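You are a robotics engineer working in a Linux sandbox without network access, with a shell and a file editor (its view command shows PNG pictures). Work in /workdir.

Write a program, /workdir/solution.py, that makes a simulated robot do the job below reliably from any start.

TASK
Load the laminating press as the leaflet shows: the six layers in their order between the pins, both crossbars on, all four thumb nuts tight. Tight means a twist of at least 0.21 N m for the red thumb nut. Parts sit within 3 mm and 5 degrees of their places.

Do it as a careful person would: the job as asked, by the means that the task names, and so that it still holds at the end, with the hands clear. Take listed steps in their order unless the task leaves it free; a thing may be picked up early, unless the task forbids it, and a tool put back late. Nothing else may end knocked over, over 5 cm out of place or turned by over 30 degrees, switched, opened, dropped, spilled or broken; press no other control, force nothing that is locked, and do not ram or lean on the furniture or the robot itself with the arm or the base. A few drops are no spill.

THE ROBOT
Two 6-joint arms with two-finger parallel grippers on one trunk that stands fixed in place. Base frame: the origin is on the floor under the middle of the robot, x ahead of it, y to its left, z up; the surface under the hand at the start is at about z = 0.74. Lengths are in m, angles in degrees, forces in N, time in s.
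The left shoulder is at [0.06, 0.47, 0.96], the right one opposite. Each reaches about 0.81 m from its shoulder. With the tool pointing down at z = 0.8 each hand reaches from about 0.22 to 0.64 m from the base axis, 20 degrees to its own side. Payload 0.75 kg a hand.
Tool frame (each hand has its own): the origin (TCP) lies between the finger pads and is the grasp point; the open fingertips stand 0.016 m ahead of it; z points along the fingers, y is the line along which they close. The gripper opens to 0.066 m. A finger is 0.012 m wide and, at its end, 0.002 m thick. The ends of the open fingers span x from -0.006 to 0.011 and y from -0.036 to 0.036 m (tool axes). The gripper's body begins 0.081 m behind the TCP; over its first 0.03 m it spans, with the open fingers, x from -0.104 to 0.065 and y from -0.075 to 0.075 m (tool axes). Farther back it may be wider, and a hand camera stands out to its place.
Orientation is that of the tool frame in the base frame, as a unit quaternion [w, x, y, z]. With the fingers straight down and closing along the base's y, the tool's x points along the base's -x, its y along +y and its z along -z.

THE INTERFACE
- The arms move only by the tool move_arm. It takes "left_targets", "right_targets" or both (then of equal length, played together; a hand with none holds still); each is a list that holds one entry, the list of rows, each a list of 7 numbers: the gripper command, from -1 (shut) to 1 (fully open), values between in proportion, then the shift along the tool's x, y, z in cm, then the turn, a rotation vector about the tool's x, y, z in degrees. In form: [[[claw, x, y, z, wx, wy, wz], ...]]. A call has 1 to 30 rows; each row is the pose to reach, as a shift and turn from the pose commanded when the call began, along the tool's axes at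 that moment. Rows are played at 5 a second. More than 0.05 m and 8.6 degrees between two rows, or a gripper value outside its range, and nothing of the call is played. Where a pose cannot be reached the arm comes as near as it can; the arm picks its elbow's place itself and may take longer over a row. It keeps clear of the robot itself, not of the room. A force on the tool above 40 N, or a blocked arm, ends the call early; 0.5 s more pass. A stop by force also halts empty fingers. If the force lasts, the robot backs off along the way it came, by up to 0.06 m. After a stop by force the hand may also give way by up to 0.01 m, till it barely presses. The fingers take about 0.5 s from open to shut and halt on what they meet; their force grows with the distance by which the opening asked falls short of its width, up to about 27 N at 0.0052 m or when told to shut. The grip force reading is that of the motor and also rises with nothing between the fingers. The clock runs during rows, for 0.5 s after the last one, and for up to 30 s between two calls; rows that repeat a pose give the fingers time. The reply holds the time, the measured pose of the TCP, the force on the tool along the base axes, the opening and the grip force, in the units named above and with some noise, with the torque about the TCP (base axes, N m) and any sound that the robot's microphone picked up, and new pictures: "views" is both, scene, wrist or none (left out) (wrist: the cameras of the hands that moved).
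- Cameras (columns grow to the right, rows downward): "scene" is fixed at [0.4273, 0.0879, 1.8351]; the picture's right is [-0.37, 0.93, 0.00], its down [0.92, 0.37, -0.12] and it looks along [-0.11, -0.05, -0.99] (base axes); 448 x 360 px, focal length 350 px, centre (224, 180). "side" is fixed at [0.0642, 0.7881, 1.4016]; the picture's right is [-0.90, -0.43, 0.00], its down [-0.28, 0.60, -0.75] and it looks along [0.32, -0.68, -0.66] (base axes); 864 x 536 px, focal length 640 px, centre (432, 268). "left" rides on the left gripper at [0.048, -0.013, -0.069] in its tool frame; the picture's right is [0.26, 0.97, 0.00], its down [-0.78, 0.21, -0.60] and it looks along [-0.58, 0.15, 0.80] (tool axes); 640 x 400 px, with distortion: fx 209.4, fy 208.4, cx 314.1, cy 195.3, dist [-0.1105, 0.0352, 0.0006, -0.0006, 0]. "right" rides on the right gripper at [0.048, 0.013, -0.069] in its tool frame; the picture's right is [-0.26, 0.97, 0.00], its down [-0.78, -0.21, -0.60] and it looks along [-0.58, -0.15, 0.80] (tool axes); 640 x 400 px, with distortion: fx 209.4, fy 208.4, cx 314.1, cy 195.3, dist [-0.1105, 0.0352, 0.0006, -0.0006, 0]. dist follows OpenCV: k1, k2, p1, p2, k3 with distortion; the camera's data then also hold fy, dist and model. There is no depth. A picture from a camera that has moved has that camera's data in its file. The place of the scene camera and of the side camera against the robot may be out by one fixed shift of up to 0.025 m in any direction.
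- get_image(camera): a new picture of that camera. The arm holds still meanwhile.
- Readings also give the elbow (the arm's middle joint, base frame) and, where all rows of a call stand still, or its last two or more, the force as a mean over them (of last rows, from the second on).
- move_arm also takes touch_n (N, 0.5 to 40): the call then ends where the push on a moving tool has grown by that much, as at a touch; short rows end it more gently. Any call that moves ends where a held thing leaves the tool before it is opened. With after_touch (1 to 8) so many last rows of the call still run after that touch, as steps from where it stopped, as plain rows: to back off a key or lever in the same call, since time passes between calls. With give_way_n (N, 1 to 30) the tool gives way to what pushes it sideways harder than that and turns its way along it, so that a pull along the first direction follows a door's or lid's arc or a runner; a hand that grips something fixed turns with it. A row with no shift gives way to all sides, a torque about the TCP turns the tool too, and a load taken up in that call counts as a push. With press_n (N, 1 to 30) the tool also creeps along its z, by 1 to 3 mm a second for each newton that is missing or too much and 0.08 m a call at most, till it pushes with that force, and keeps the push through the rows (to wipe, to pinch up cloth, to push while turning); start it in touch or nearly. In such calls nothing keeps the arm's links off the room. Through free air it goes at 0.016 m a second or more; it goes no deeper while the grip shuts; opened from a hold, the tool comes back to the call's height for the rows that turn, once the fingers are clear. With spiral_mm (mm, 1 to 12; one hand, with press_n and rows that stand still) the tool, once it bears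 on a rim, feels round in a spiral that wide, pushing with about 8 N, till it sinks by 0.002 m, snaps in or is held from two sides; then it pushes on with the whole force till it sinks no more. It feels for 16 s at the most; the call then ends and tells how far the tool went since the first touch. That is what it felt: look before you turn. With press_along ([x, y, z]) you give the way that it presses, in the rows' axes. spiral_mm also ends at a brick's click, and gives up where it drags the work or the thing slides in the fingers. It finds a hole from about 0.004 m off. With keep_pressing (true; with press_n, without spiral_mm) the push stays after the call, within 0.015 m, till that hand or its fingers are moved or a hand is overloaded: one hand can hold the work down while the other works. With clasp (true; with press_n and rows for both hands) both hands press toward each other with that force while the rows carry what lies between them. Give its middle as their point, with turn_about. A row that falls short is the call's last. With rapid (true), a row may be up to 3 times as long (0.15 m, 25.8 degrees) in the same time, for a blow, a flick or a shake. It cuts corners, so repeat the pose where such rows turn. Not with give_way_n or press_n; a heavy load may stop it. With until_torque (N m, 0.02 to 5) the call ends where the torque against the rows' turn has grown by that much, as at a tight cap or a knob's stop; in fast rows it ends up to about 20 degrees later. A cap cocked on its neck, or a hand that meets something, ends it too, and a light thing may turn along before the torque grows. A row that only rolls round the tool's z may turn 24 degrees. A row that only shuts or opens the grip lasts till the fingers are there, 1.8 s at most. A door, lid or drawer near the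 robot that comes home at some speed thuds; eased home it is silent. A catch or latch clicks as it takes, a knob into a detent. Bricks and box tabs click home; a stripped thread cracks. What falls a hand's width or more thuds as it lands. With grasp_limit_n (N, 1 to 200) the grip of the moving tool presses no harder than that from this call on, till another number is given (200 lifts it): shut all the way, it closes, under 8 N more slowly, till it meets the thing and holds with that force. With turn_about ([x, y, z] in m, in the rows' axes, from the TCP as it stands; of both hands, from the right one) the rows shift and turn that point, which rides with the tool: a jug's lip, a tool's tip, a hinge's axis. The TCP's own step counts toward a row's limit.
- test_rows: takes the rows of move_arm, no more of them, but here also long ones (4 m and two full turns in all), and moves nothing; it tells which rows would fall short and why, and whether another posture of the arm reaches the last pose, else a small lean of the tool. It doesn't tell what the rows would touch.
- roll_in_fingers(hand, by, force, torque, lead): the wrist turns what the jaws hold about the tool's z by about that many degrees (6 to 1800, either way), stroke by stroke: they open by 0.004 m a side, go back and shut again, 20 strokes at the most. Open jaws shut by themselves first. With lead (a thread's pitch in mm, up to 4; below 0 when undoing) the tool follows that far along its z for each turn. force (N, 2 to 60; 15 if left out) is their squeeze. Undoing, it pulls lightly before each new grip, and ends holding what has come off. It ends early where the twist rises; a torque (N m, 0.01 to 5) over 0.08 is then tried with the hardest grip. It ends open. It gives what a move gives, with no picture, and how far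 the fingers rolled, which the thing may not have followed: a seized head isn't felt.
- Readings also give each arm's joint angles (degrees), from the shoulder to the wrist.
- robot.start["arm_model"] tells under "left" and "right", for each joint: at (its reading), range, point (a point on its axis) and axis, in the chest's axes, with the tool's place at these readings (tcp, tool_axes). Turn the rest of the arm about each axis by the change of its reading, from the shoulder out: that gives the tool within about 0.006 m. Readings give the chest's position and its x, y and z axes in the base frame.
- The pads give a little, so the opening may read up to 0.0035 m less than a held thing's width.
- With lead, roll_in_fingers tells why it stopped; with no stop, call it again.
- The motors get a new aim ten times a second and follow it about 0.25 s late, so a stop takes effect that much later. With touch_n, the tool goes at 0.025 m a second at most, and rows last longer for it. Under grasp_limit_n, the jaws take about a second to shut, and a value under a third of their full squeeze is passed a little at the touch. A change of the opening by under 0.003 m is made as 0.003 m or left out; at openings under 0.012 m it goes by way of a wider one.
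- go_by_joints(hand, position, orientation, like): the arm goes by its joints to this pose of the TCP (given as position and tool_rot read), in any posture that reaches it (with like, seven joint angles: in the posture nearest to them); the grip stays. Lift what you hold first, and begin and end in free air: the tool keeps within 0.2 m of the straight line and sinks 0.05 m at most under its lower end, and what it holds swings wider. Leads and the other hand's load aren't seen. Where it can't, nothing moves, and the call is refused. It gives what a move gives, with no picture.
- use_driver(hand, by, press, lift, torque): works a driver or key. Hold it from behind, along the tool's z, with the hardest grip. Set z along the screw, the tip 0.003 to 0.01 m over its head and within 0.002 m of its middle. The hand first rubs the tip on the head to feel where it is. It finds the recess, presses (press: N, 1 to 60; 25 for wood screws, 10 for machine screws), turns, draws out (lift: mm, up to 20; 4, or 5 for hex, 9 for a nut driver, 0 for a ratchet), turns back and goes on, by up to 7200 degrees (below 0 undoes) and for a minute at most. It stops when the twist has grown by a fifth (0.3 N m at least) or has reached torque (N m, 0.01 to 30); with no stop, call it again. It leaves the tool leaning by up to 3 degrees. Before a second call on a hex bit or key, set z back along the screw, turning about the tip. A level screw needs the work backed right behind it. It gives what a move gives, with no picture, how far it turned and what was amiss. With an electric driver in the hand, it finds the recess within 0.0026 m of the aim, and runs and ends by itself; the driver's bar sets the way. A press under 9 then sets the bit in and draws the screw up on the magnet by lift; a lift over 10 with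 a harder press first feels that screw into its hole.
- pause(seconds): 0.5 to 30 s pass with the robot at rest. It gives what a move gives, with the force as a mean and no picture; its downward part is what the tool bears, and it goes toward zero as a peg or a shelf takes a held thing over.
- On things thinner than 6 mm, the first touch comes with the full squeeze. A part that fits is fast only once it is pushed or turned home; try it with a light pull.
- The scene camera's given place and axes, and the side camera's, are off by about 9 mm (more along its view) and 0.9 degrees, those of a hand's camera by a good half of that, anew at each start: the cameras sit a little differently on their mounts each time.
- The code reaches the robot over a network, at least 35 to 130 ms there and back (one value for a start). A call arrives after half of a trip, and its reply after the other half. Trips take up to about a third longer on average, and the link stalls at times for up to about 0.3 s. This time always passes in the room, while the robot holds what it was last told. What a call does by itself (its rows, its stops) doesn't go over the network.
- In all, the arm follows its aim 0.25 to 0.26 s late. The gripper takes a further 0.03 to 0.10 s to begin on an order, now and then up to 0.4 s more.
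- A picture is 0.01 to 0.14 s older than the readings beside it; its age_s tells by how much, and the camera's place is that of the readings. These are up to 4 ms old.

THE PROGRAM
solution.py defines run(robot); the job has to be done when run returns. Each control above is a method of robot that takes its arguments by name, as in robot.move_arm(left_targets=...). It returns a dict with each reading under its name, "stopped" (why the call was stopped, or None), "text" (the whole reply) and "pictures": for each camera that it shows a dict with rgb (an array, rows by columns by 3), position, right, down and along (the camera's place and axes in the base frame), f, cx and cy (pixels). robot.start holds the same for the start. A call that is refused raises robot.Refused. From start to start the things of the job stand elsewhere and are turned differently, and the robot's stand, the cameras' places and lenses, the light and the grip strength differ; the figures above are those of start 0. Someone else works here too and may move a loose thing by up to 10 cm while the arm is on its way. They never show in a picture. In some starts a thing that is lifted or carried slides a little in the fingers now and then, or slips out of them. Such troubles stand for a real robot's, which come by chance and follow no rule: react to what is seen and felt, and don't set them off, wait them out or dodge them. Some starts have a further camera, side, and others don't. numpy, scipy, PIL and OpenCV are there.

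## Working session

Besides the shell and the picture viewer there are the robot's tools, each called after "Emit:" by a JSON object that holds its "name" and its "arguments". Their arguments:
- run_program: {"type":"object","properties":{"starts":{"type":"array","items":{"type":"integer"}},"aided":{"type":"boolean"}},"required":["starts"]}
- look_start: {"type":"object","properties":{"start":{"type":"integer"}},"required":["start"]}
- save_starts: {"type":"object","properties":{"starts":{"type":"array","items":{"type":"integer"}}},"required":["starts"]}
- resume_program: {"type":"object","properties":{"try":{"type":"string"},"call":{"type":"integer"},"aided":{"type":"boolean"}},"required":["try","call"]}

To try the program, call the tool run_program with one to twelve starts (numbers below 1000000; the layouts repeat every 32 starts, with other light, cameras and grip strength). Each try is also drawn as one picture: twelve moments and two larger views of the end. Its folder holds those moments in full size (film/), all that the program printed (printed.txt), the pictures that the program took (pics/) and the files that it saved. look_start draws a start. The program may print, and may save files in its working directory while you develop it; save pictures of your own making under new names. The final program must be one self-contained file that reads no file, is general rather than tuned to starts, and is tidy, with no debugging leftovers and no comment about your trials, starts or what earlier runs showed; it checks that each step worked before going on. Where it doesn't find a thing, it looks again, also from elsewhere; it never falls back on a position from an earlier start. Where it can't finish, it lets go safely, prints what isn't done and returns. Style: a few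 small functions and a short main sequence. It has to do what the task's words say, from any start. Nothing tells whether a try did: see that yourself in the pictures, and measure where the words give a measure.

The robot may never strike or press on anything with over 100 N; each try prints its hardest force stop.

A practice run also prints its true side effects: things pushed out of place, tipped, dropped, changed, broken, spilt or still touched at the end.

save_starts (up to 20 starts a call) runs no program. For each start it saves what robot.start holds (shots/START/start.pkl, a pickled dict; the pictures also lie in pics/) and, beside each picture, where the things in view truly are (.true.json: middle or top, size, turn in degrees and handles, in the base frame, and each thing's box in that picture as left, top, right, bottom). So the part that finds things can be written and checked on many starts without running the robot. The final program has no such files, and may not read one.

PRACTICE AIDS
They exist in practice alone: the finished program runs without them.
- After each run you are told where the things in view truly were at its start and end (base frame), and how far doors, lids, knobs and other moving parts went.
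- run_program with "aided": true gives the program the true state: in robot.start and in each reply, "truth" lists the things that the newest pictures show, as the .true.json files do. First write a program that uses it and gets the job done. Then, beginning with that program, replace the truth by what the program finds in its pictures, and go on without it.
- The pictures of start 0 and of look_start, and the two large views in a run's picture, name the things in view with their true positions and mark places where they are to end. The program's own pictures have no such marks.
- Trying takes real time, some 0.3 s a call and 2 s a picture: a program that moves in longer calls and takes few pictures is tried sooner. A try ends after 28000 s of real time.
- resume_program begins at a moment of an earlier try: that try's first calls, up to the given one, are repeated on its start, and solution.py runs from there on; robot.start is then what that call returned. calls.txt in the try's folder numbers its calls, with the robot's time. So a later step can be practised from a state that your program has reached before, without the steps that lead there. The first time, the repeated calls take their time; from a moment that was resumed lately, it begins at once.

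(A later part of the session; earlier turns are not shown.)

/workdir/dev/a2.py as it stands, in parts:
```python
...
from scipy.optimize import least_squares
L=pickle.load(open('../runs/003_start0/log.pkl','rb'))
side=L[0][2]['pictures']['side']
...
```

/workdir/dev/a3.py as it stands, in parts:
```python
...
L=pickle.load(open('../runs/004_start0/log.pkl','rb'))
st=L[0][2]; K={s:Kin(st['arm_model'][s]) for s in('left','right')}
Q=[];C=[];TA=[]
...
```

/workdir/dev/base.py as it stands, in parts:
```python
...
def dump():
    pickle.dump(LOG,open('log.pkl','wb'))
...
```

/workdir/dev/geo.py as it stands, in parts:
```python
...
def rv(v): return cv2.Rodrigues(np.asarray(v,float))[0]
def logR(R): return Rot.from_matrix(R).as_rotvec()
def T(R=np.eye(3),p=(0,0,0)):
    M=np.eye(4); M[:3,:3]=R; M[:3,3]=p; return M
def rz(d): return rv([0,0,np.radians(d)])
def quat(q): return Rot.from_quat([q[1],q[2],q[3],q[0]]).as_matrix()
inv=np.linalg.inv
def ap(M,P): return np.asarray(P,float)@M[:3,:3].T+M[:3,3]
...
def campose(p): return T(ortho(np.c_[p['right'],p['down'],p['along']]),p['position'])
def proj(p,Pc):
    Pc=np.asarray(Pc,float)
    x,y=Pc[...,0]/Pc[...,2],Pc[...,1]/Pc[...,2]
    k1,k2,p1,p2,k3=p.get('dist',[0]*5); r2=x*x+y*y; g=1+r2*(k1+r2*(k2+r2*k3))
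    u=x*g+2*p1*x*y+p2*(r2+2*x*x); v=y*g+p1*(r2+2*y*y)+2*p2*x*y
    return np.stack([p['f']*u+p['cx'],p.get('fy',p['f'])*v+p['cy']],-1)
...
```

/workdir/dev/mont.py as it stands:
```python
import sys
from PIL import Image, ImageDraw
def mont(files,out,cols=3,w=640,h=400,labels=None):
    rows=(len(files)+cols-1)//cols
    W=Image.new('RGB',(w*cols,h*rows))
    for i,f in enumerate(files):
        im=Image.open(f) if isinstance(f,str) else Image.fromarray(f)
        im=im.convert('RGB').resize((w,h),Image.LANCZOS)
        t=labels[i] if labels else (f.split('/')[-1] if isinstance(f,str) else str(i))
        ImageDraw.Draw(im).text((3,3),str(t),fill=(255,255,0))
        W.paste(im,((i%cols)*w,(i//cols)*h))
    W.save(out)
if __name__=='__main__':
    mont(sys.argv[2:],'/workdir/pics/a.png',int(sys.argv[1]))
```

Emit:
{"name": "run_program", "arguments": {"starts": [0,3,9], "aided": true}}

```text
start 0: the program ran to its end; ended at 171 s after 62 calls; force stops 1, the hardest at 42 N; side effects: none; picture: runs/005_start0/film.png
truly, at the start (base frame, m): press bed middle [0.347, 0.044, 0.8], turned 9.0 degrees; cork pad middle [0.428, 0.392, 0.756], turned -82.0 degrees; green backing strip middle [0.273, -0.25, 0.755], turned -104.0 degrees; plywood core middle [0.292, 0.344, 0.763], turned 150.0 degrees; white laminate strip middle [0.27, 0.37, 0.755], turned -82.0 degrees; cork pad middle [0.433, -0.29, 0.756], turned -104.0 degrees; black caul middle [0.285, -0.252, 0.765], turned 102.0 degrees; beech crossbar middle [0.528, 0.132, 0.749], turned -86.0 degrees; beech crossbar middle [0.538, -0.037, 0.749], turned -88.0 degrees; red thumb nut middle [0.595, 0.295, 0.749], turned 92.0 degrees; red thumb nut middle [0.494, 0.248, 0.749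], turned 86.0 degrees; red thumb nut middle [0.451, -0.089, 0.749], turned -55.0 degrees; red thumb nut middle [0.561, -0.246, 0.749], turned -83.0 degrees; batten rest middle [0.349, 0.381, 0.747], turned -82.0 degrees; batten rest middle [0.355, -0.271, 0.747], turned -104.0 degrees; leaflet middle [0.671, 0.011, 0.873], turned -90.0 degrees
truly, at the end (base frame, m): press bed middle [0.336, 0.058, 0.8], turned -1.0 degrees; cork pad middle [0.428, 0.392, 0.756], turned -82.0 degrees; green backing strip middle [0.273, -0.25, 0.755], turned -104.0 degrees; plywood core middle [0.292, 0.344, 0.763], turned 150.0 degrees; white laminate strip middle [0.27, 0.37, 0.755], turned -82.0 degrees; cork pad middle [0.433, -0.29, 0.756], turned -104.0 degrees; black caul middle [0.285, -0.252, 0.765], turned 102.0 degrees; beech crossbar middle [0.528, 0.132, 0.749], turned -86.0 degrees; beech crossbar middle [0.538, -0.037, 0.749], turned -88.0 degrees; red thumb nut middle [0.595, 0.295, 0.749], turned 92.0 degrees; red thumb nut middle [0.494, 0.248, 0.749], turned 86.0 degrees; red thumb nut middle [0.451, -0.089, 0.749], turned -55.0 degrees; red thumb nut middle [0.561, -0.246, 0.749], turned -83.0 degrees; batten rest middle [0.355, -0.271, 0.747], turned -104.0 degrees; batten rest middle [0.349, 0.381, 0.747], turned -82.0 degrees; leaflet middle [0.671, 0.011, 0.873], turned -90.0 degrees
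right t 166.2 cmd [0.3473 0.0053 0.92  ] err mm [-14.    4.8 -73.5] deg [ 19.18 -10.8  -84.93] F [-1.6, -1.8, 0.1] op 0.0657 0.1 stopped in row 18 (right hand): the force on the tool passed its limit at 42 N (the readings are from after the stop); the commanded pose is now the measured one

start 3: the program ran to its end; ended at 149 s after 62 calls; force stops 2, the hardest at 45 N; side effects: none; picture: runs/005_start3/film.png
truly, at the start (base frame, m): press bed middle [0.465, 0.014, 0.8], turned -91.0 degrees; cork pad middle [0.469, 0.316, 0.756], turned -84.0 degrees; green backing strip middle [0.324, -0.252, 0.755], turned -90.0 degrees; plywood core middle [0.293, 0.368, 0.763], turned 113.0 degrees; white laminate strip middle [0.31, 0.299, 0.755], turned -84.0 degrees; cork pad middle [0.489, -0.254, 0.756], turned -90.0 degrees; black caul middle [0.371, -0.277, 0.764], turned -93.0 degrees; beech crossbar middle [0.621, 0.105, 0.749], turned -93.0 degrees; beech crossbar middle [0.593, -0.082, 0.749], turned -77.0 degrees; red thumb nut middle [0.64, 0.287, 0.749], turned -104.0 degrees; red thumb nut middle [0.577, 0.23, 0.749], turned -69.0 degrees; red thumb nut middle [0.574, -0.211, 0.749], turned 112.0 degrees; red thumb nut middle [0.6, -0.366, 0.749], turned 37.0 degrees; batten rest middle [0.409, -0.253, 0.747], turned -90.0 degrees; batten rest middle [0.39, 0.308, 0.747], turned -84.0 degrees; leaflet middle [0.771, -0.115, 0.873], turned -95.0 degrees
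truly, at the end (base frame, m): press bed middle [0.494, -0.051, 0.8], turned -124.0 degrees; cork pad middle [0.469, 0.316, 0.756], turned -84.0 degrees; green backing strip middle [0.324, -0.257, 0.755], turned -95.0 degrees; plywood core middle [0.293, 0.368, 0.763], turned 113.0 degrees; white laminate strip middle [0.31, 0.299, 0.755], turned -84.0 degrees; cork pad middle [0.497, -0.279, 0.756], turned -105.0 degrees; black caul middle [0.37, -0.285, 0.764], turned -97.0 degrees; beech crossbar middle [0.623, 0.104, 0.749], turned -91.0 degrees; beech crossbar middle [0.612, -0.1, 0.749], turned -91.0 degrees; red thumb nut middle [0.64, 0.287, 0.749], turned -104.0 degrees; red thumb nut middle [0.577, 0.23, 0.749], turned -69.0 degrees; red thumb nut middle [0.574, -0.211, 0.749], turned 112.0 degrees; red thumb nut middle [0.6, -0.366, 0.749], turned 37.0 degrees; batten rest middle [0.409, -0.267, 0.747], turned -96.0 degrees; batten rest middle [0.39, 0.308, 0.747], turned -84.0 degrees
left t 59.9 cmd [0.4906 0.0287 0.9   ] err mm [ -35.6   67.7 -109.6] deg [-21.91   2.05  56.63] F [-1.2, 1.3, 5.1] op 0.066 0.0 stopped in row 4 (left hand): the force on the tool passed its limit at 45 N (the readings are from after the stop); the commanded pose is now the measured one
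left t 77.3 cmd [0.4346 0.0433 0.9568] err mm [  40.2  -17.4 -144.1] deg [-25.95  13.37   5.72] F [-1.7, 1.5, -1.8] op 0.066 0.0 stopped in row 16 (left hand): the force on the tool passed its limit at 40 N (the readings are from after the stop); the commanded pose is now the measured one

start 9: the program ran to its end; ended at 169 s after 62 calls; force stops 0; side effects: none; picture: runs/005_start9/film.png
truly, at the start (base frame, m): press bed middle [0.4, 0.124, 0.8], turned -93.0 degrees; cork pad middle [0.499, 0.434, 0.756], turned -90.0 degrees; green backing strip middle [0.32, -0.231, 0.755], turned -68.0 degrees; plywood core middle [0.402, 0.457, 0.762], turned 79.0 degrees; white laminate strip middle [0.339, 0.433, 0.755], turned -90.0 degrees; cork pad middle [0.473, -0.171, 0.756], turned -68.0 degrees; black caul middle [0.361, -0.204, 0.764], turned 108.0 degrees; beech crossbar middle [0.587, 0.163, 0.749], turned -87.0 degrees; beech crossbar middle [0.531, 0.058, 0.749], turned -94.0 degrees; red thumb nut middle [0.685, 0.305, 0.749], turned -50.0 degrees; red thumb nut middle [0.571, 0.306, 0.749], turned -69.0 degrees; red thumb nut middle [0.593, -0.003, 0.749], turned -122.0 degrees; red thumb nut middle [0.594, -0.089, 0.749], turned 101.0 degrees; batten rest middle [0.399, -0.2, 0.747], turned -68.0 degrees; batten rest middle [0.419, 0.433, 0.747], turned -90.0 degrees
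truly, at the end (base frame, m): press bed middle [0.37, 0.167, 0.8], turned -92.0 degrees; cork pad middle [0.499, 0.434, 0.756], turned -90.0 degrees; green backing strip middle [0.32, -0.231, 0.755], turned -68.0 degrees; plywood core middle [0.402, 0.457, 0.762], turned 79.0 degrees; white laminate strip middle [0.339, 0.433, 0.755], turned -90.0 degrees; cork pad middle [0.473, -0.171, 0.756], turned -68.0 degrees; black caul middle [0.361, -0.204, 0.764], turned 108.0 degrees; beech crossbar middle [0.587, 0.163, 0.749], turned -87.0 degrees; beech crossbar middle [0.531, 0.058, 0.749], turned -94.0 degrees; red thumb nut middle [0.685, 0.305, 0.749], turned -50.0 degrees; red thumb nut middle [0.571, 0.306, 0.749], turned -69.0 degrees; red thumb nut middle [0.593, -0.003, 0.749], turned -122.0 degrees; red thumb nut middle [0.594, -0.089, 0.749], turned 101.0 degrees; batten rest middle [0.399, -0.2, 0.747], turned -68.0 degrees; batten rest middle [0.419, 0.433, 0.747], turned -90.0 degrees
```

```bash
cd /workdir/dev; python3 - <<'E'
from geo import *
for s in (0,3,9):
    L=pickle.load(open(f'../runs/005_start{s}/log.pkl','rb'))
    last=None
    for i,(n,a,r) in enumerate(L[1:],1):
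        h=a['side']; q=np.array(r[h+'_joint angles'])[J]
        tr=r.get('truth') or []
        b=[(t['centre'],t['yaw']) for t in tr if t['name']=='press bed']
        if abs(q[3])>40 or r['stopped'] or (b and b!=last): print(s,i,h,q,b,[l for l in r['text'].split('\n') if not l.startswith(('left_','right_','time','chest'))][0][:150])
        if b: last=b
E
```

```text
0 1 right [-72.5 -11.7 106.5   1.   87.2 -12.8] [([0.347, 0.044, 0.8], 9.0)] right joints allow a turn about the tool's z of: [180.0, -160.0]
0 30 left [  56.4   36.8   86.3   13.3   45.3 -104.8] [([0.346, 0.04, 0.801], 7.0)] left joints allow a turn about the tool's z of: [70.0, -280.0]
0 31 left [  4.6  45.7  60.   15.3  76.2 -42.4] [([0.344, 0.041, 0.8], 6.0)] left joints allow a turn about the tool's z of: [130.0, -210.0]
0 51 right [ 80.6  40.1  74.8 -28.8  61.6 128. ] [([0.335, 0.049, 0.8], 0.0)] right joints allow a turn about the tool's z of: [40.0, -300.0]
0 52 right [63.4 49.2 54.3 -8.9 73.4 70.4] [([0.351, 0.043, 0.8], 6.0)] right joints allow a turn about the tool's z of: [100.0, -240.0]
0 54 right [ 85.   39.3  77.6 -36.8  69.4 156. ] [([0.346, 0.04, 0.8], 6.0)] right joints allow a turn about the tool's z of: [20.0, -330.0]
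0 59 right [ 65.6  38.   76.7 -18.5  53.  139.6] [([0.336, 0.058, 0.8], -1.0)] right joints allow a turn about the tool's z of: [30.0, -310.0]
3 1 right [-72.8 -12.2 106.9   1.1  86.6 -13.2] [([0.465, 0.014, 0.8], -91.0)] right joints allow a turn about the tool's z of: [180.0, -160.0]
3 22 left [ 40.6  39.7  85.   12.6  37.5 110.3] [([0.469, 0.019, 0.8], -86.0)] left joints allow a turn about the tool's z of: [290.0, -60.0]
3 23 left [40.  39.4 86.8 16.1 35.8 96.4] [([0.469, 0.019, 0.8], -86.0)] left joints allow a turn about the tool's z of: [270.0, -80.0]
3 25 left [ 40.2  35.8  92.2  16.7  35.  -38.9] [([0.437, 0.019, 0.8], -115.0)] left joints allow a turn about the tool's z of: [130.0, -210.0]
3 26 left [ 41.1  42.4  76.3  12.   42.8 130.2] [([0.446, -0.022, 0.8], -111.0)] left joints allow a turn about the tool's z of: [300.0, -40.0]
3 27 left [ 44.   41.4  76.4   4.1  44.7 174.9] [([0.454, -0.046, 0.8], -109.0)] left hand out of reach, approached as far as the arm can: row 6 (row 6: joint 6 at its end (1 is at the shoulder); short by 0.006 m and 6.0 degrees)
3 28 left [40.6 44.8 76.4 36.4 34.5 49. ] [([0.465, -0.046, 0.8], -113.0)] left joints allow a turn about the tool's z of: [220.0, -120.0]
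3 29 left [32.9 70.4 21.4 35.5 76.9 35.3] [([0.494, -0.051, 0.8], -125.0)] left hand out of reach, approached as far as the arm can: row 5 (row 5: joint 2 at its end (1 is at the shoulder); short by 0.017 m and 7.0 degrees)
3 31 left [ 68.7  39.7  20.3  18.6  88.7 175. ] [([0.494, -0.051, 0.8], -124.0)] left hand out of reach, approached as far as the arm can: row 16 (row 16: joint 6 at its end (1 is at the shoulder); short by 0.014 m and 3.0 degrees)
9 1 right [-72.6 -11.9 106.9   1.   86.7 -13.1] [([0.4, 0.124, 0.8], -93.0)] right joints allow a turn about the tool's z of: [180.0, -160.0]
9 30 left [  48.9   36.1   87.5    9.9   46.2 -105.4] [([0.374, 0.125, 0.8], -99.0)] left joints allow a turn about the tool's z of: [70.0, -280.0]
9 31 left [  2.7  26.7  88.   13.2  65.6 -41.5] [([0.37, 0.167, 0.8], -92.0)] left joints allow a turn about the tool's z of: [130.0, -210.0]
9 51 right [ 37.3  15.  112.6  43.9  38.  -24.5] [([0.37, 0.167, 0.8], -92.0)] right joints allow a turn about the tool's z of: [200.0, -150.0]
9 61 right [ 12.8  -1.6 164.3  73.3  23.4 -53.6] [([0.37, 0.167, 0.8], -92.0)] right hand out of reach, approached as far as the arm can: row 11 (row 11: the arm would meet the robot's body; short by 0.006 m and 1.0 degrees)
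9 62 right [ 12.5  -1.6 164.4  73.7  23.4 -54.1] [([0.37, 0.167, 0.8], -92.0)] right hand out of reach, approached as far as the arm can: row 1 (row 1: the arm would meet the robot's body; short by 0.027 m and 5.0 degrees)
```

```bash
cd /workdir/dev; python3 - <<'E'
from geo import *
for s in (9,):
    L=pickle.load(open(f'../runs/005_start{s}/log.pkl','rb'))
    for i,(n,a,r) in enumerate(L[1:],1):
        h=a['side']; q=np.array(r[h+'_joint angles'])[J]
        if i<32: print(i,h[0],q.round(),((r[h+'_position']-a['cp'])*1000).round(),np.degrees(logR(quat(r[h+'_tool_rot'])@a['cR'].T)).round(1),[l for l in r['text'].split('\n') if not l.startswith(('left_','right_','time','chest')) and 'allow' not in l])
E
```

```text
1 r [-73. -12. 107.   1.  87. -13.] [ -0.   5. -10.] [ 2.  -0.5  0.4] []
2 l [-73. -13. 106.   1.  87. -13.] [-2. -5. -4.] [-1.2 -0.6 -0.1] []
3 l [-73. -12. 106.   1.  87. -13.] [-2. -3. -5.] [-1.3 -0.6  0.1] []
4 l [-73. -12. 106.   1.  87. -13.] [-2. -3. -5.] [-1.3 -0.6  0.1] []
5 l [-73. -12. 106.   1.  87. -13.] [-2. -3. -5.] [-1.3 -0.6  0.1] []
6 l [  4. -13. 115.   0.  78. -56.] [-5.  1.  1.] [-0.3 -0.1  0.7] []
7 l [ 35.  -6. 124.  -0.  61. -25.] [ 2. -1.  4.] [-0.3 -0.8  0.1] []
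8 l [ 15.  23.  88.   0.  68. -98.] [-3.  1.  1.] [-0.2 -0.4  0.3] []
9 l [  17.   49.   43.    0.   88. -121.] [-1.  2.  3.] [-0.   0.   0.5] []
10 l [ 19. -18. 141.   0.  56. -44.] [ 4. -0. -2.] [ 0.  -0.   0.2] []
11 l [ 25.  16. 106.   0.  58. -71.] [-1.  1.  3.] [-0.2 -0.3  0.5] []
12 l [ 26.   9. 102.   0.  70. -70.] [ -0.   2. -11.] [0.6 1.4 0.2] []
13 l [ 52.  54.  16. -14. 124.  -7.] [ 1. 27. -5.] [-1.8  0.5 -5.5] ['left hand out of reach, approached as far as the arm can: row 9 (row 9: joint 5 at its end (1 is at the shoulder); short by 0.028 m and 6.0 degrees)']
14 l [ 31.   8.  96.  16.  67. -51.] [ 11.  27. -19.] [-1.1  1.4 -5.3] []
15 l [45. 29. 80.  2. 70. 58.] [ 1. 25. -6.] [-2.   0.4 -5.7] []
16 l [ 46.  26.  84.   2.  70. -33.] [  3.  28. -20.] [-0.8  1.6 -5.1] []
17 l [39. 25. 91.  2. 65. 42.] [  7.  22. -21.] [-1.2  1.7 -5.7] []
18 l [41. 28. 79.  2. 73. 95.] [ 4. 24. -7.] [-1.9  0.6 -5.5] []
19 l [ 36.  56.  20.   7. 119. -71.] [ 6. 20. -8.] [-2.   0.6 -5.1] []
20 l [43. 39. 67.  2. 76. 14.] [  1.  23. -23.] [-0.6  2.1 -5.6] []
21 l [ 57.  38.  46. -14. 102.   6.] [ -3.  31. -11.] [-1.3  1.  -5.1] []
22 l [42. 28. 82.  2. 71. 67.] [  4.  24. -21.] [-0.8  1.7 -5.8] []
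23 l [39. 29. 81.  2. 70. 44.] [ 2. 22. -8.] [-1.7  0.9 -5.5] []
24 l [42. 23. 93.  2. 65. 54.] [  8.  26. -19.] [-1.   1.8 -5.6] []
25 l [ 38.  27.  81.   2.  72. -92.] [ 5. 21. -9.] [-1.8  0.7 -5.2] []
26 l [44. 28. 81.  2. 69. 78.] [ 4. 24. -4.] [-2.1  0.1 -5.7] []
27 l [ 51.  19.  88.  -7.  69. 175.] [ 30.  38. -70.] [  2.9   8.7 -69.6] ['left hand out of reach, approached as far as the arm can: row 14 (row 14: joint 6 at its end (1 is at the shoulder); short by 0.009 m and 9.0 degrees)']
28 l [ 37.  32.  77.  18.  69. -14.] [ 60. -32. -59.] [  2.2   6.6 -69.2] []
29 l [ 44.  63.  15.   9. 110. -21.] [-57. -65. -97.] [-11.5  -3.6 -37.4] ['left hand out of reach, approached as far as the arm can: row 4 (row 4: the arm is stretched; short by 0.003 m and 1.0 degrees)']
30 l [  49.   36.   88.   10.   46. -105.] [-44. -33. -93.] [-11.9  -5.6 -36.8] []
31 l [  3.  27.  88.  13.  66. -42.] [ 169.  -43. -169.] [-11.7  -3.9 -38.5] []
```

```bash
cd /workdir
cd dev; cat > a4.py <<'E'
from geo import *
import collections
D=collections.defaultdict(list)
for s in range(40):
    d=pickle.load(open(f'../shots/{s}/start.pkl','rb'))
    for c in ('scene','left','right'):
        p=d['pictures'][c]; im=p['rgb'].astype(float)
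        g=np.mgrid[0.3:0.6:0.01,-0.4:0.4:0.01].reshape(2,-1).T
        Pc=ap(inv(campose(p)),np.c_[g,np.full(len(g),.74)]); uv=proj(p,Pc).round().astype(int)
        ok=(Pc[:,2]>0.1)&(uv[:,0]>=0)&(uv[:,0]<im.shape[1])&(uv[:,1]>=0)&(uv[:,1]<(im.shape[0] if c=='scene' else 135))
        px=im[uv[ok,1],uv[ok,0]]
        if len(px)<50: continue
        px=px[np.argsort(px[:,0]/px[:,2])[:len(px)//2]]; px=px[np.argsort(px.sum(1))[len(px)//3:]]
        tab=np.median(px,0); D[c[:1]=='s','table'].append(np.r_[np.log(tab[1]),np.log(tab[0]/tab[1]),np.log(tab[2]/tab[1])])
        for t in json.load(open(f'../shots/{s}/pics/000_{c}.true.json'))['things']:
            b=t['box']
            if b[0]<=0 or b[1]<=0 or b[2]>=im.shape[1] or b[3]>=im.shape[0] or t['name'] in('leaflet','batten rest'): continue
            u,v=(b[0]+b[2])//2,(b[1]+b[3])//2
            if 'nut' in t['name']: u+=3
            if c!='scene' and v>130: continue
            l=np.log(im[v,u]/tab)
            D[c[:1]=='s',t['name']].append(np.r_[l[1],l[0]-l[1],l[2]-l[1]])
for k in sorted(D):
    a=np.array(D[k]); print(k,len(a),*[np.percentile(a[:,i],[5,25,50,75,95]).round(2) for i in range(3)])
E
python3 a4.py; cd ..; python3 dev/mont.py 3 runs/005_start{0,3,9}/pics/{006_left,010_left,037_right,041_right}.png
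```

```text
Traceback (most recent call last):
  File "/workdir/dev/a4.py", line 16, in <module>
    b=t['box']
      ~^^^^^^^
KeyError: 'box'
Traceback (most recent call last):
  File "/workdir/dev/mont.py", line 14, in <module>
    mont(sys.argv[2:],'/workdir/pics/a.png',int(sys.argv[1]))
    ~~~~^^^^^^^^^^^^^^^^^^^^^^^^^^^^^^^^^^^^^^^^^^^^^^^^^^^^^
  File "/workdir/dev/mont.py", line 7, in mont
    im=Image.open(f) if isinstance(f,str) else Image.fromarray(f)
       ~~~~~~~~~~^^^
FileNotFoundError: [Errno 2] No such file or directory: 'runs/005_start0/pics/037_right.png'
```

View /workdir/pics/a.png

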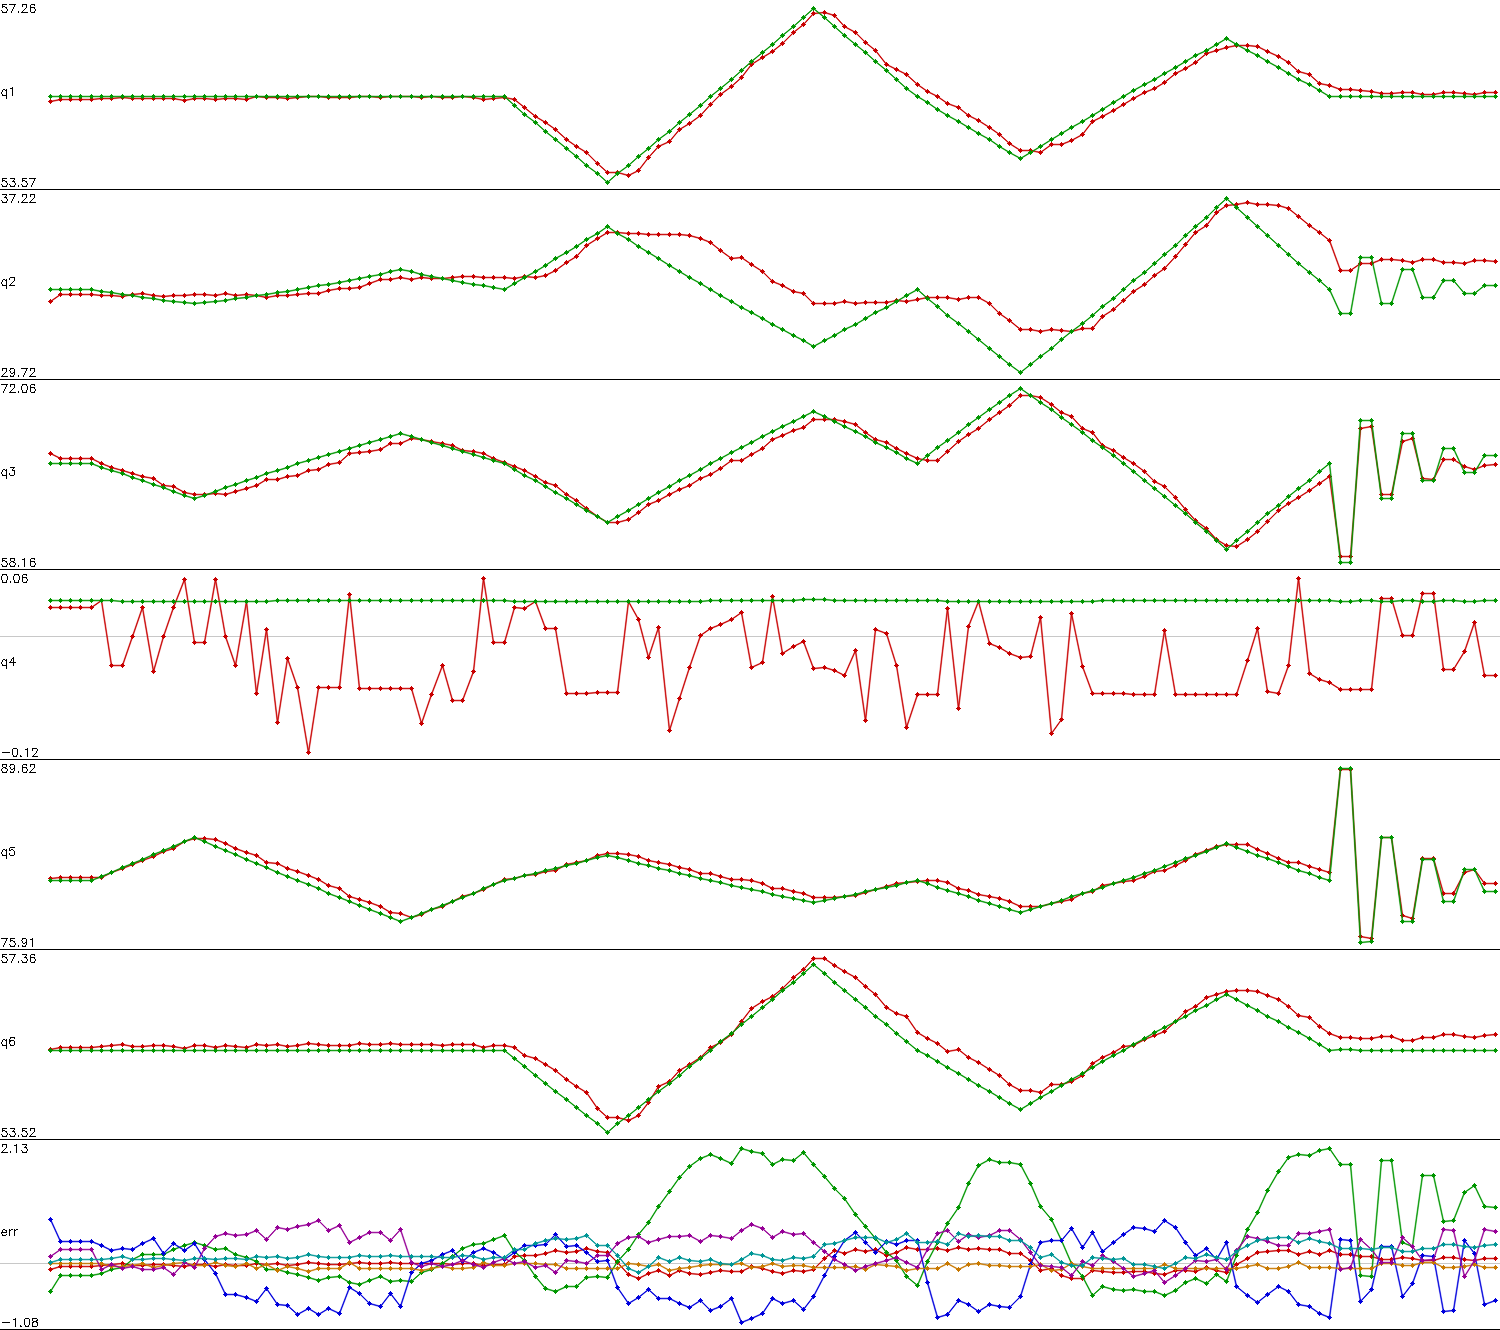

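```bash
cd /workdir/dev; sed -i "s/b=t\['box'\]/b=t.get('box',[0,0,0,0])/" a4.py; python3 a4.py; python3 - <<'E'
from geo import *
from mont import mont
ims=[]
for s in (3,9):
    L=pickle.load(open(f'../runs/005_start{s}/log.pkl','rb'))
    for i in (6,10,36,37,41,39):
        ims.append(list(L[i][2]['pictures'].values())[0]['rgb'])
mont(ims,'../pics/b.png',3,560,350)
E
```

```text
(False, 'beech crossbar') 8 [-0.12  0.11  0.14  0.15  0.16] [0.19 0.19 0.2  0.21 0.23] [-0.42 -0.4  -0.38 -0.36 -0.35]
(False, 'black caul') 17 [-0.68 -0.52 -0.48 -0.43 -0.36] [0.04 0.05 0.05 0.07 0.08] [-0.06 -0.04 -0.03 -0.02  0.01]
(False, 'cork pad') 12 [-0.    0.04  0.06  0.08  0.12] [0.22 0.22 0.23 0.23 0.25] [-0.46 -0.44 -0.42 -0.41 -0.39]
(False, 'green backing strip') 30 [-0.57 -0.37 -0.09 -0.03  0.  ] [-0.24 -0.19 -0.17  0.04  0.06] [-0.23 -0.21 -0.18 -0.05 -0.02]
(False, 'plywood core') 22 [0.23 0.26 0.29 0.31 0.35] [0.09 0.1  0.11 0.12 0.12] [-0.24 -0.23 -0.22 -0.21 -0.2 ]
(False, 'press bed') 24 [-0.64 -0.58 -0.52 -0.46 -0.39] [0.26 0.28 0.29 0.32 0.35] [-0.27 -0.25 -0.22 -0.21 -0.18]
(False, 'red thumb nut') 15 [-2.77 -2.22 -0.85 -0.61 -0.58] [0.67 0.86 0.91 1.77 2.08] [-1.19 -0.48 -0.12 -0.1  -0.09]
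(False, 'table') 80 [4.84 4.9  4.98 5.06 5.15] [-0.07 -0.02  0.    0.01  0.06] [-0.08 -0.04 -0.01  0.    0.03]
(False, 'white laminate strip') 32 [0.23 0.27 0.37 0.41 0.45] [-0.01  0.    0.01  0.1   0.12] [-0.25 -0.22  0.01  0.02  0.03]
(True, 'beech crossbar') 80 [-0.38  0.13  0.16  0.17  0.23] [0.05 0.19 0.2  0.2  0.22] [-0.4  -0.36 -0.35 -0.33 -0.06]
(True, 'black caul') 39 [-0.79 -0.61 -0.52 -0.44 -0.34] [0.   0.03 0.05 0.05 0.08] [-0.06 -0.04 -0.03 -0.02  0.  ]
(True, 'cork pad') 80 [-0.72  0.02  0.06  0.09  0.12] [0.04 0.21 0.22 0.23 0.24] [-0.48 -0.43 -0.41 -0.38 -0.01]
(True, 'green backing strip') 40 [-0.53 -0.37 -0.16 -0.09  0.  ] [-0.24 -0.2  -0.16  0.02  0.06] [-0.24 -0.21 -0.17 -0.04  0.02]
(True, 'plywood core') 40 [0.15 0.24 0.27 0.29 0.34] [0.08 0.1  0.11 0.12 0.12] [-0.25 -0.23 -0.22 -0.21 -0.19]
(True, 'press bed') 40 [-0.54 -0.47 -0.45 -0.38 -0.31] [0.1  0.23 0.26 0.28 0.31] [-0.24 -0.21 -0.18 -0.15 -0.05]
(True, 'red thumb nut') 157 [-0.63 -0.58 -0.53 -0.49 -0.34] [0.55 0.72 0.8  0.84 0.9 ] [-0.11 -0.1  -0.08 -0.07 -0.04]
(True, 'table') 40 [4.78 4.91 4.99 5.04 5.14] [-0.05 -0.02 -0.01  0.02  0.05] [-0.07 -0.03 -0.01  0.    0.03]
(True, 'white laminate strip') 40 [-0.54  0.22  0.36  0.41  0.48] [-0.01  0.    0.02  0.1   0.12] [-0.23 -0.21  0.01  0.01  0.02]/workdir/dev/a4.py:13: RuntimeWarning: divide by zero encountered in divide
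  px=px[np.argsort(px[:,0]/px[:,2])[:len(px)//2]]; px=px[np.argsort(px.sum(1))[len(px)//3:]]
/workdir/dev/a4.py:13: RuntimeWarning: invalid value encountered in divide
  px=px[np.argsort(px[:,0]/px[:,2])[:len(px)//2]]; px=px[np.argsort(px.sum(1))[len(px)//3:]]
```

View /workdir/pics/b.png

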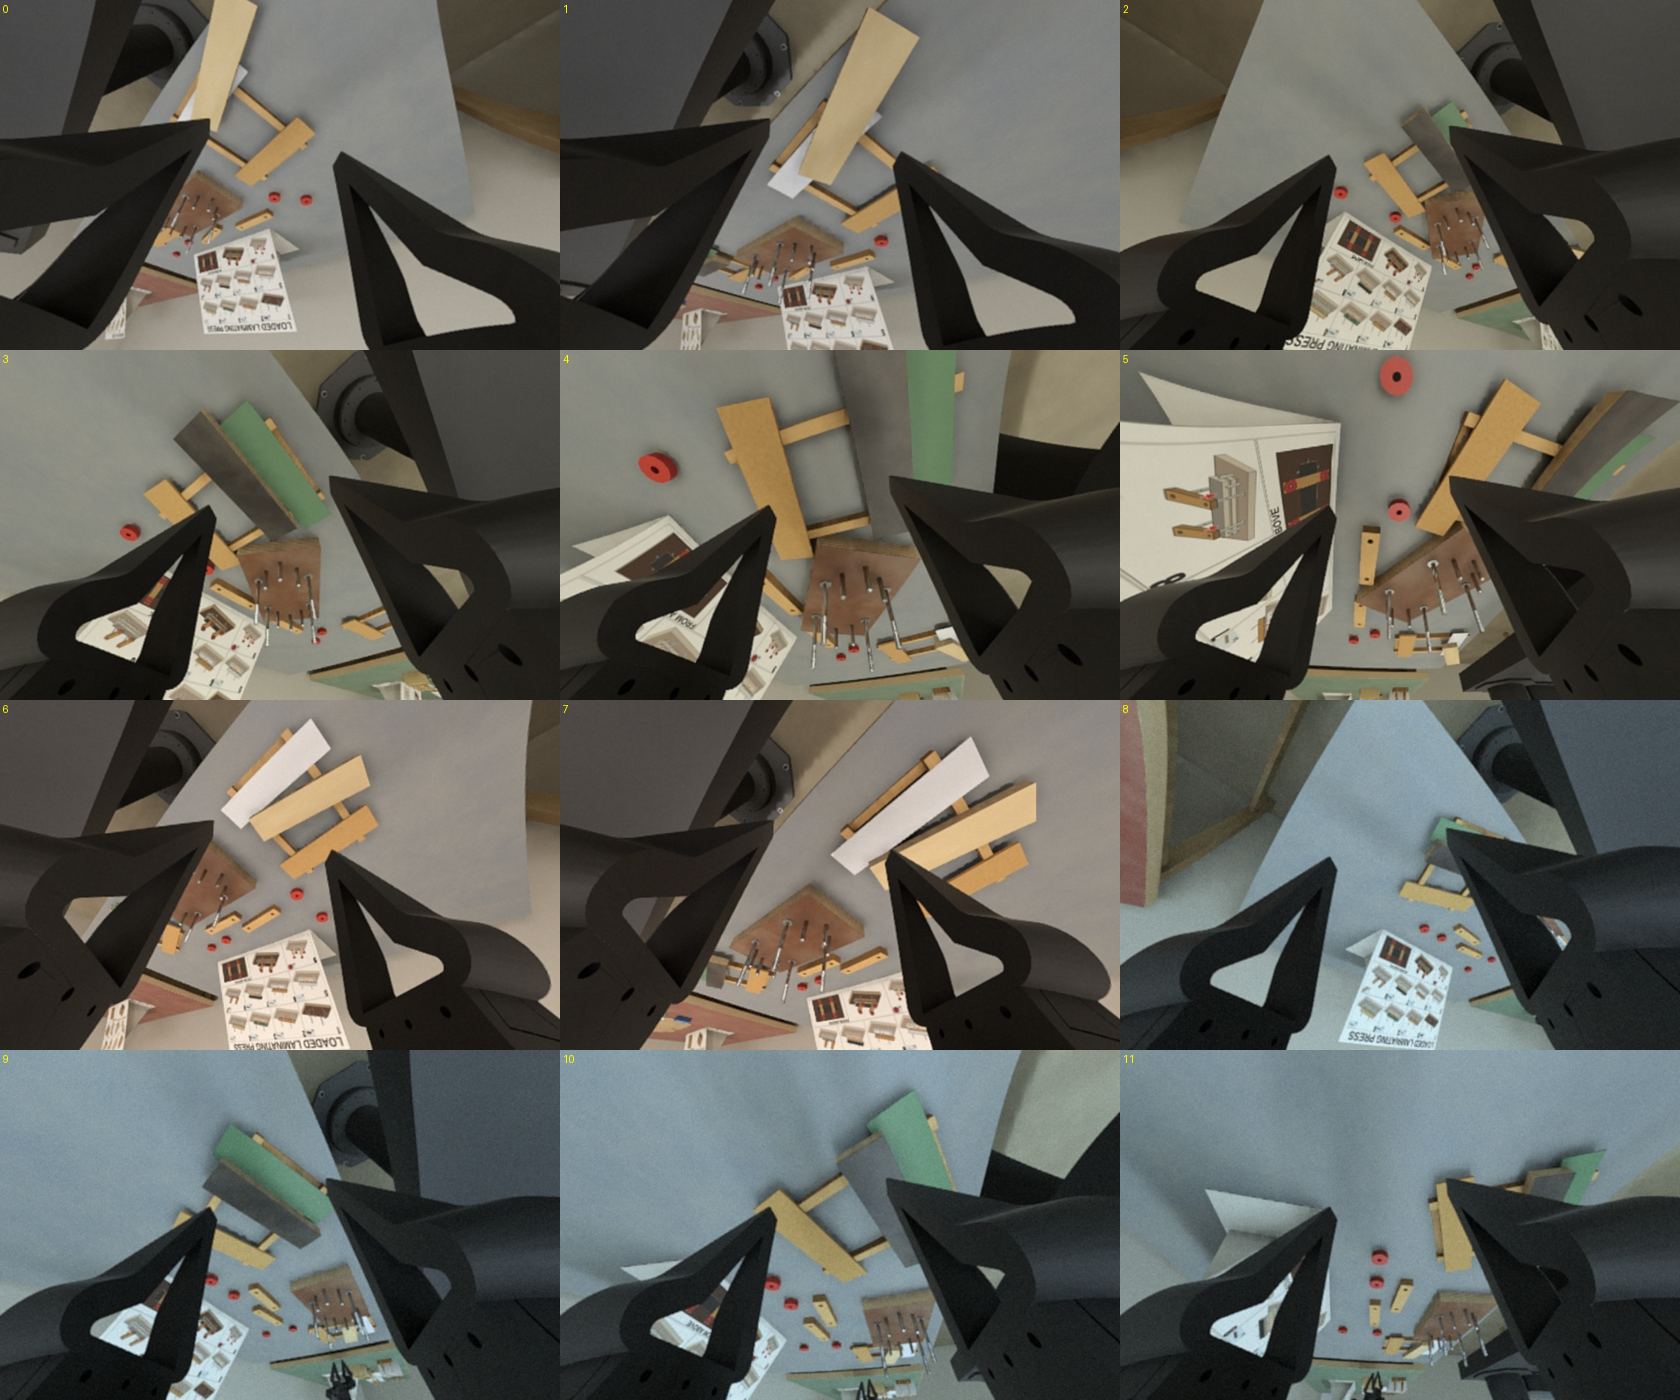

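```bash
cd /workdir/dev; cat > vis.py <<'E'
from geo import *
from scipy.spatial import ConvexHull

class Solid:
    """A convex piece: its planes, and points spaced along its edges."""
    def __init__(s,corners,spacing=0.002):
        corners=np.asarray(corners,float)
        hull=ConvexHull(corners)
        s.corners=corners
        s.planes=np.unique(hull.equations.round(7),axis=0)
        rows=[]
        for i,near in enumerate(hull.neighbors):
            for k,j in enumerate(near):
                if j>i and hull.equations[i,:3]@hull.equations[j,:3]<0.999:
                    a,b=corners[np.sort(np.delete(hull.simplices[i],k))]
                    L=np.linalg.norm(b-a); n=max(1,int(L/spacing))
                    rows+=[np.r_[a+(b-a)*(m+.5)/n,(b-a)/n,hull.equations[i,:3],hull.equations[j,:3]] for m in range(n)]
        s.edges=np.array(rows).reshape(-1,4,3)
    def outline(s,eye):
        P,D,n1,n2=s.edges.transpose(1,0,2)
        ray=eye-P; ray/=np.linalg.norm(ray,axis=1)[:,None]
        f1,f2=(ray*n1).sum(1),(ray*n2).sum(1)
        ok=(f1*f2<0)|((np.minimum(f1,f2)>0)&((n1*n2).sum(1)<0.3))
        return P[ok],D[ok]
    def hides(s,eye,P,grow=-1e-4):
        a=s.planes[:,:3]@eye+s.planes[:,3]-grow
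        b=P@s.planes[:,:3].T+s.planes[:,3]-grow
        t=a/(a-b+1e-15)
        return ~((a>0)&(b>0)).any(1)&(np.where(a>0,t,0).max(1)<np.where(b>0,t,1).min(1))
def box(l,w,z0,z1,x=0,y=0):
    return Solid([(x+a*l/2,y+b*w/2,z) for a in(-1,1) for b in(-1,1) for z in(z0,z1)])
def post(x,y,*rings,n=24):
    a=np.arange(n)*2*np.pi/n
    return Solid([(x+r*np.cos(t),y+r*np.sin(t),z) for z,r in rings for t in a])
def sample(im,uv):
    uv=np.asarray(uv,np.float32); sh=uv.shape[:-1]; uv=uv.reshape(len(uv),-1,2)
    return cv2.remap(im,uv,None,cv2.INTER_CUBIC,borderMode=cv2.BORDER_REPLICATE).reshape(*sh,-1)
def visible(p,solids,M,mask=None):
    eye=inv(M)[:3,3]
    o=[s.outline(eye) for s in solids]
    P=np.vstack([a for a,b in o]);D=np.vstack([b for a,b in o]); I=np.concatenate([np.full(len(a),i) for i,(a,b) in enumerate(o)])
    Pc=ap(M,P); ok=Pc[:,2]>0.4*np.linalg.norm(Pc,axis=1)
    uv=proj(p,Pc); h,w=p['rgb'].shape[:2]
    ok&=(uv>3).all(1)&(uv<(w-4,h-4)).all(1)
    for s in solids: ok&=~s.hides(eye,P)
    if mask is not None: ok[ok]&=~mask[uv[ok,1].astype(int),uv[ok,0].astype(int)]
    return P[ok],D[ok],I[ok]
def match(p,im,Pc,Dc,reach):
    uv=proj(p,Pc); t=proj(p,Pc+Dc/2)-proj(p,Pc-Dc/2); ln=np.linalg.norm(t,axis=1); t/=ln[:,None]+1e-9
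    n=t[:,::-1]*[1,-1]
    s=np.arange(-reach-1,reach+1.01,0.5)
    prof=sample(im,uv[:,None,None]+s[None,:,None,None]*n[:,None,None]+np.array([-1.,0,1])[None,None,:,None]*t[:,None,None]).mean(2)
    g=np.linalg.norm(prof[:,2:]-prof[:,:-2],axis=2); s=s[2:-2]
    l,c,r=g[:,:-2],g[:,1:-1],g[:,2:]
    sc=np.where((c>=l)&(c>r),np.sqrt(c),0)*np.exp(-(s/reach)**2)
    k=sc.argmax(1); i=np.arange(len(k)); l,c,r=l[i,k],c[i,k],r[i,k]
    d=s[k]+np.clip(0.25*(l-r)/(l-2*c+r-1e-9),-.25,.25)
    w=np.clip((c-3)/8,0,1)*(sc[i,k]>0)
    return uv+d[:,None]*n,n,w,np.minimum(ln,3)/3
def feat(rgb):
    im=cv2.GaussianBlur(rgb.astype(np.float32),(0,0),0.5)
    return im@np.array([[.33,.34,.33],[1,-1,0],[.4,.4,-.8]],np.float32).T
def step(x,c): 
    R=rv(x[3:]); return T(R,c-R@c+x[:3])
def fit(p,solids,M,reaches=(8,5,3,2,2),mask=None,sig=(0.02,0.1)):
    im=feat(p['rgb']); W0=np.diag(1/np.repeat(sig,3)**2)
    for reach in reaches:
        P,D,I=visible(p,solids,M,mask)
        if len(P)<10: return M,0,None
        q,n,w,ln=match(p,im,ap(M,P),D@M[:3,:3].T,reach)
        for it in range(4):
            Pc=ap(M,P); r=((q-proj(p,Pc))*n).sum(1)
            G=np.stack([((proj(p,Pc+e*1e-6)-proj(p,Pc))*n).sum(1)*1e6 for e in np.eye(3)],1)
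            Jm=np.c_[G,np.cross(Pc-M[:3,3],G)]
            ww=w*ln/(1+(r/(reach*0.4))**2)**2
            H=Jm.T@(Jm*ww[:,None])
            M=step(np.linalg.solve(H+W0,Jm.T@(ww*r)),M[:3,3])@M
    return M,(w*ln*(np.abs(r)<0.8)).sum()/ln.sum(),dict(P=P,q=q,n=n,w=w*ln,r=r,I=I,H=H,D=D)
def darkmask(rgb):
    g=cv2.GaussianBlur(rgb,(0,0),1.5).max(2); m=(g<62).astype(np.uint8); m[:100]=0
    m=cv2.morphologyEx(m,cv2.MORPH_OPEN,np.ones((7,7)))
    return cv2.dilate(m,np.ones((11,11)))>0
def draw(p,pts,k=3,crop=None):
    im=cv2.resize(p['rgb'],None,fx=k,fy=k,interpolation=cv2.INTER_CUBIC)
    for uv,col in pts:
        for u in uv: cv2.circle(im,tuple(int(round(v)) for v in ((u+.5)*k-.5)*8),6,col,-1,cv2.LINE_AA,3)
    if crop: im=im[crop[1]*k:crop[3]*k,crop[0]*k:crop[2]*k]
    return im
def bed(sx=.055,sy=.05,sh=.09,px=.083,py=.03,ph=.04,ex=.105,th=.03,rs=.004,rp=.004,rw=.009,ts=.05):
    S=[box(.27,.15,-th,0)]
    for a in(-1,1):
        for b in(-1,1):
            S+=[post(a*sx,b*sy,(0.001,rw),(.0011,rw)),post(a*sx,b*sy,(0,rs),(ts,rs)),post(a*sx,b*sy,(ts,rs),(sh-.001,rs),(sh,rs-.001))]
        for x,y in((px,py),(px,-py),(ex,0)): S.append(post(a*x,y,(0,rp),(ph-.002,rp),(ph,rp-.002)))
    return S
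E
cat > a5.py <<'E'
from vis import *
from mont import mont
import time
S=bed(sh=.089,th=.026); out=[];ims=[]
rng=np.random.default_rng(0)
for run in ('003_start0','005_start0','005_start3','005_start9'):
    L=pickle.load(open(f'../runs/{run}/log.pkl','rb')); corr={}
    for i,(n,a,r) in enumerate(L):
        b=[t for t in r.get('truth') or [] if t['name']=='press bed']
        if i==0 or not b or a['side'] not in r['pictures']: continue
        h=a['side'];p=r['pictures'][h]
        if abs(p['position'][1])>0.55: continue
        B=T(rz(b[0]['yaw']),np.r_[b[0]['centre'][:2],.77]); C=campose(p); mask=darkmask(p['rgb']); tcp=np.array(r[h+'_position'])
        best=(None,-1,None)
        for k in range(25):
            x=corr.get(h,np.zeros(6))+(k>0)*rng.normal(size=6)*np.repeat([.003,.035],3)
            M,sc,inf=fit(p,S[:1],inv(step(x,tcp)@C)@B,(12,8,5),mask,(0.001,0.005))
            M,sc,inf=fit(p,S,M,(6,4,3,2,2),mask,(0.003,0.02))
            if sc>best[1]: best=M,sc,inf
            if sc>0.6: break
        M,sc,inf=best; Ct=B@inv(M); E=Ct@inv(C); x=np.r_[ap(E,tcp)-tcp,logR(E[:3,:3])]
        if sc>0.6: corr[h]=x
        print(run,i,h[0],k,round(sc,2),(x[:3]*1000).round(1),np.degrees(x[3:]).round(2),flush=True)
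        out.append(dict(run=run,i=i,h=h,M=M,sc=sc,inf=inf,B=B,p=p,r={k:v for k,v in r.items() if k!='pictures'},a=a,model=L[0][2]['arm_model'][h]))
pickle.dump(out,open('bedfits.pkl','wb'))
E
time OMP_NUM_THREADS=1 python3 a5.py > a5.txt; head -40 a5.txt; awk '$5>0.6' a5.txt | wc -l; wc -l a5.txt
```

```text
003_start0 2 l 24 0.83 [-9.7 -5.4 17.5] [ 3.16 -2.07  2.93]
003_start0 3 l 0 0.8 [-18.  -11.3  19.1] [ 3.75 -2.65  3.72]
003_start0 4 l 0 0.8 [-26.1 -20.3  23. ] [ 4.69 -3.14  4.55]
003_start0 5 l 0 0.79 [-26.7 -19.9  20.7] [ 4.5  -3.22  4.55]
003_start0 6 l 0 0.81 [-25.6 -18.2  21.7] [ 4.44 -3.11  4.38]
003_start0 7 l 0 0.81 [-24.2 -17.5  19.8] [ 4.24 -3.04  4.31]
003_start0 8 l 4 0.75 [-2.9 -3.8  5. ] [-0.68 -2.27  2.33]
003_start0 9 l 0 0.7 [-2.9 -5.6  5.2] [-0.53 -2.26  2.1 ]
003_start0 10 l 0 0.69 [-2.9 -5.5  4.8] [-0.23 -2.08  2.18]
003_start0 11 l 0 0.75 [-2.5 -5.8  4.8] [-0.91 -2.36  2.17]
003_start0 12 l 0 0.78 [-1.7 -5.6  5.1] [-1.35 -2.09  2.03]
003_start0 13 l 0 0.73 [-1.3 -5.2  4.8] [-1.4  -2.15  1.92]
003_start0 14 l 0 0.76 [-0.5 -4.5  5. ] [-1.29 -2.15  2.08]
003_start0 15 l 0 0.78 [-2.  -4.8  5.2] [-1.54 -1.55  2.28]
003_start0 16 l 0 0.74 [-3.2 -5.   4.7] [-1.33 -1.46  2.42]
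003_start0 17 l 0 0.77 [-2.1 -5.9  5.1] [-1.   -2.32  1.99]
003_start0 18 l 0 0.75 [-3.7 -4.6  5. ] [-0.43 -1.82  2.15]
003_start0 19 l 0 0.72 [-4.2 -5.4  4.9] [-0.43 -1.3   2.15]
005_start0 6 l 3 0.8 [0.9 1.2 7. ] [ 0.48 -2.19  2.14]
005_start0 7 l 0 0.71 [-1.6 -4.5  4.3] [-0.96 -2.62  2.05]
005_start0 8 l 0 0.73 [ 0.1 -2.3  4.2] [-0.37 -1.71  1.98]
005_start0 9 l 0 0.75 [-2.  -2.7  1.9] [-0.66 -1.61  2.31]
005_start0 10 l 0 0.72 [-0.3 -2.5  8. ] [-0.1  -2.29  1.91]
005_start0 11 l 0 0.7 [ 0.3 -4.   3.8] [-0.84 -1.9   1.72]
005_start0 13 l 0 0.77 [-2.8 -8.7  7. ] [-1.55 -3.28  2.05]
005_start0 14 l 12 0.77 [-0.1 -0.7  4.9] [-0.73 -1.41  2.42]
005_start0 15 l 0 0.75 [-2.7 -3.4  4.9] [-0.52 -2.27  2.17]
005_start0 16 l 0 0.76 [-0.9 -5.2  5. ] [-1.25 -1.85  2.06]
005_start0 17 l 24 0.59 [ -8.  -11.   12.8] [ 2.85 -2.76  2.8 ]
005_start0 18 l 0 0.77 [-2.8 -3.7  5.2] [ 0.18 -1.97  2.08]
005_start0 19 l 0 0.81 [ 0.1 -6.6  2.8] [-0.31 -2.07  2.75]
005_start0 20 l 0 0.66 [-1.7 -4.2  4.5] [-0.64 -2.48  2.26]
005_start0 21 l 0 0.79 [-3.5 -6.7  5.4] [-1.62 -2.61  1.78]
005_start0 22 l 0 0.76 [-2.1 -3.2  4.9] [-0.26 -2.31  2.16]
005_start0 23 l 0 0.71 [-2.  -3.6  5.3] [-0.15 -2.38  2.27]
005_start0 24 l 0 0.75 [-2.5 -3.2  4.5] [-0.41 -2.53  1.99]
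005_start0 25 l 0 0.81 [-1.1 -4.1  4.2] [-1.28 -1.42  2.14]
005_start0 26 l 0 0.75 [-3.  -3.4  4.7] [-0.37 -2.29  2.07]
005_start0 27 l 0 0.77 [-4.8 -5.6  5.8] [-0.86 -1.13  1.88]
005_start0 28 l 0 0.76 [-0.3 -2.2  4. ] [-0.18 -1.81  2.59]
157
162 a5.txt
real	0m48.941s
user	0m47.297s
sys	0m1.242s
```

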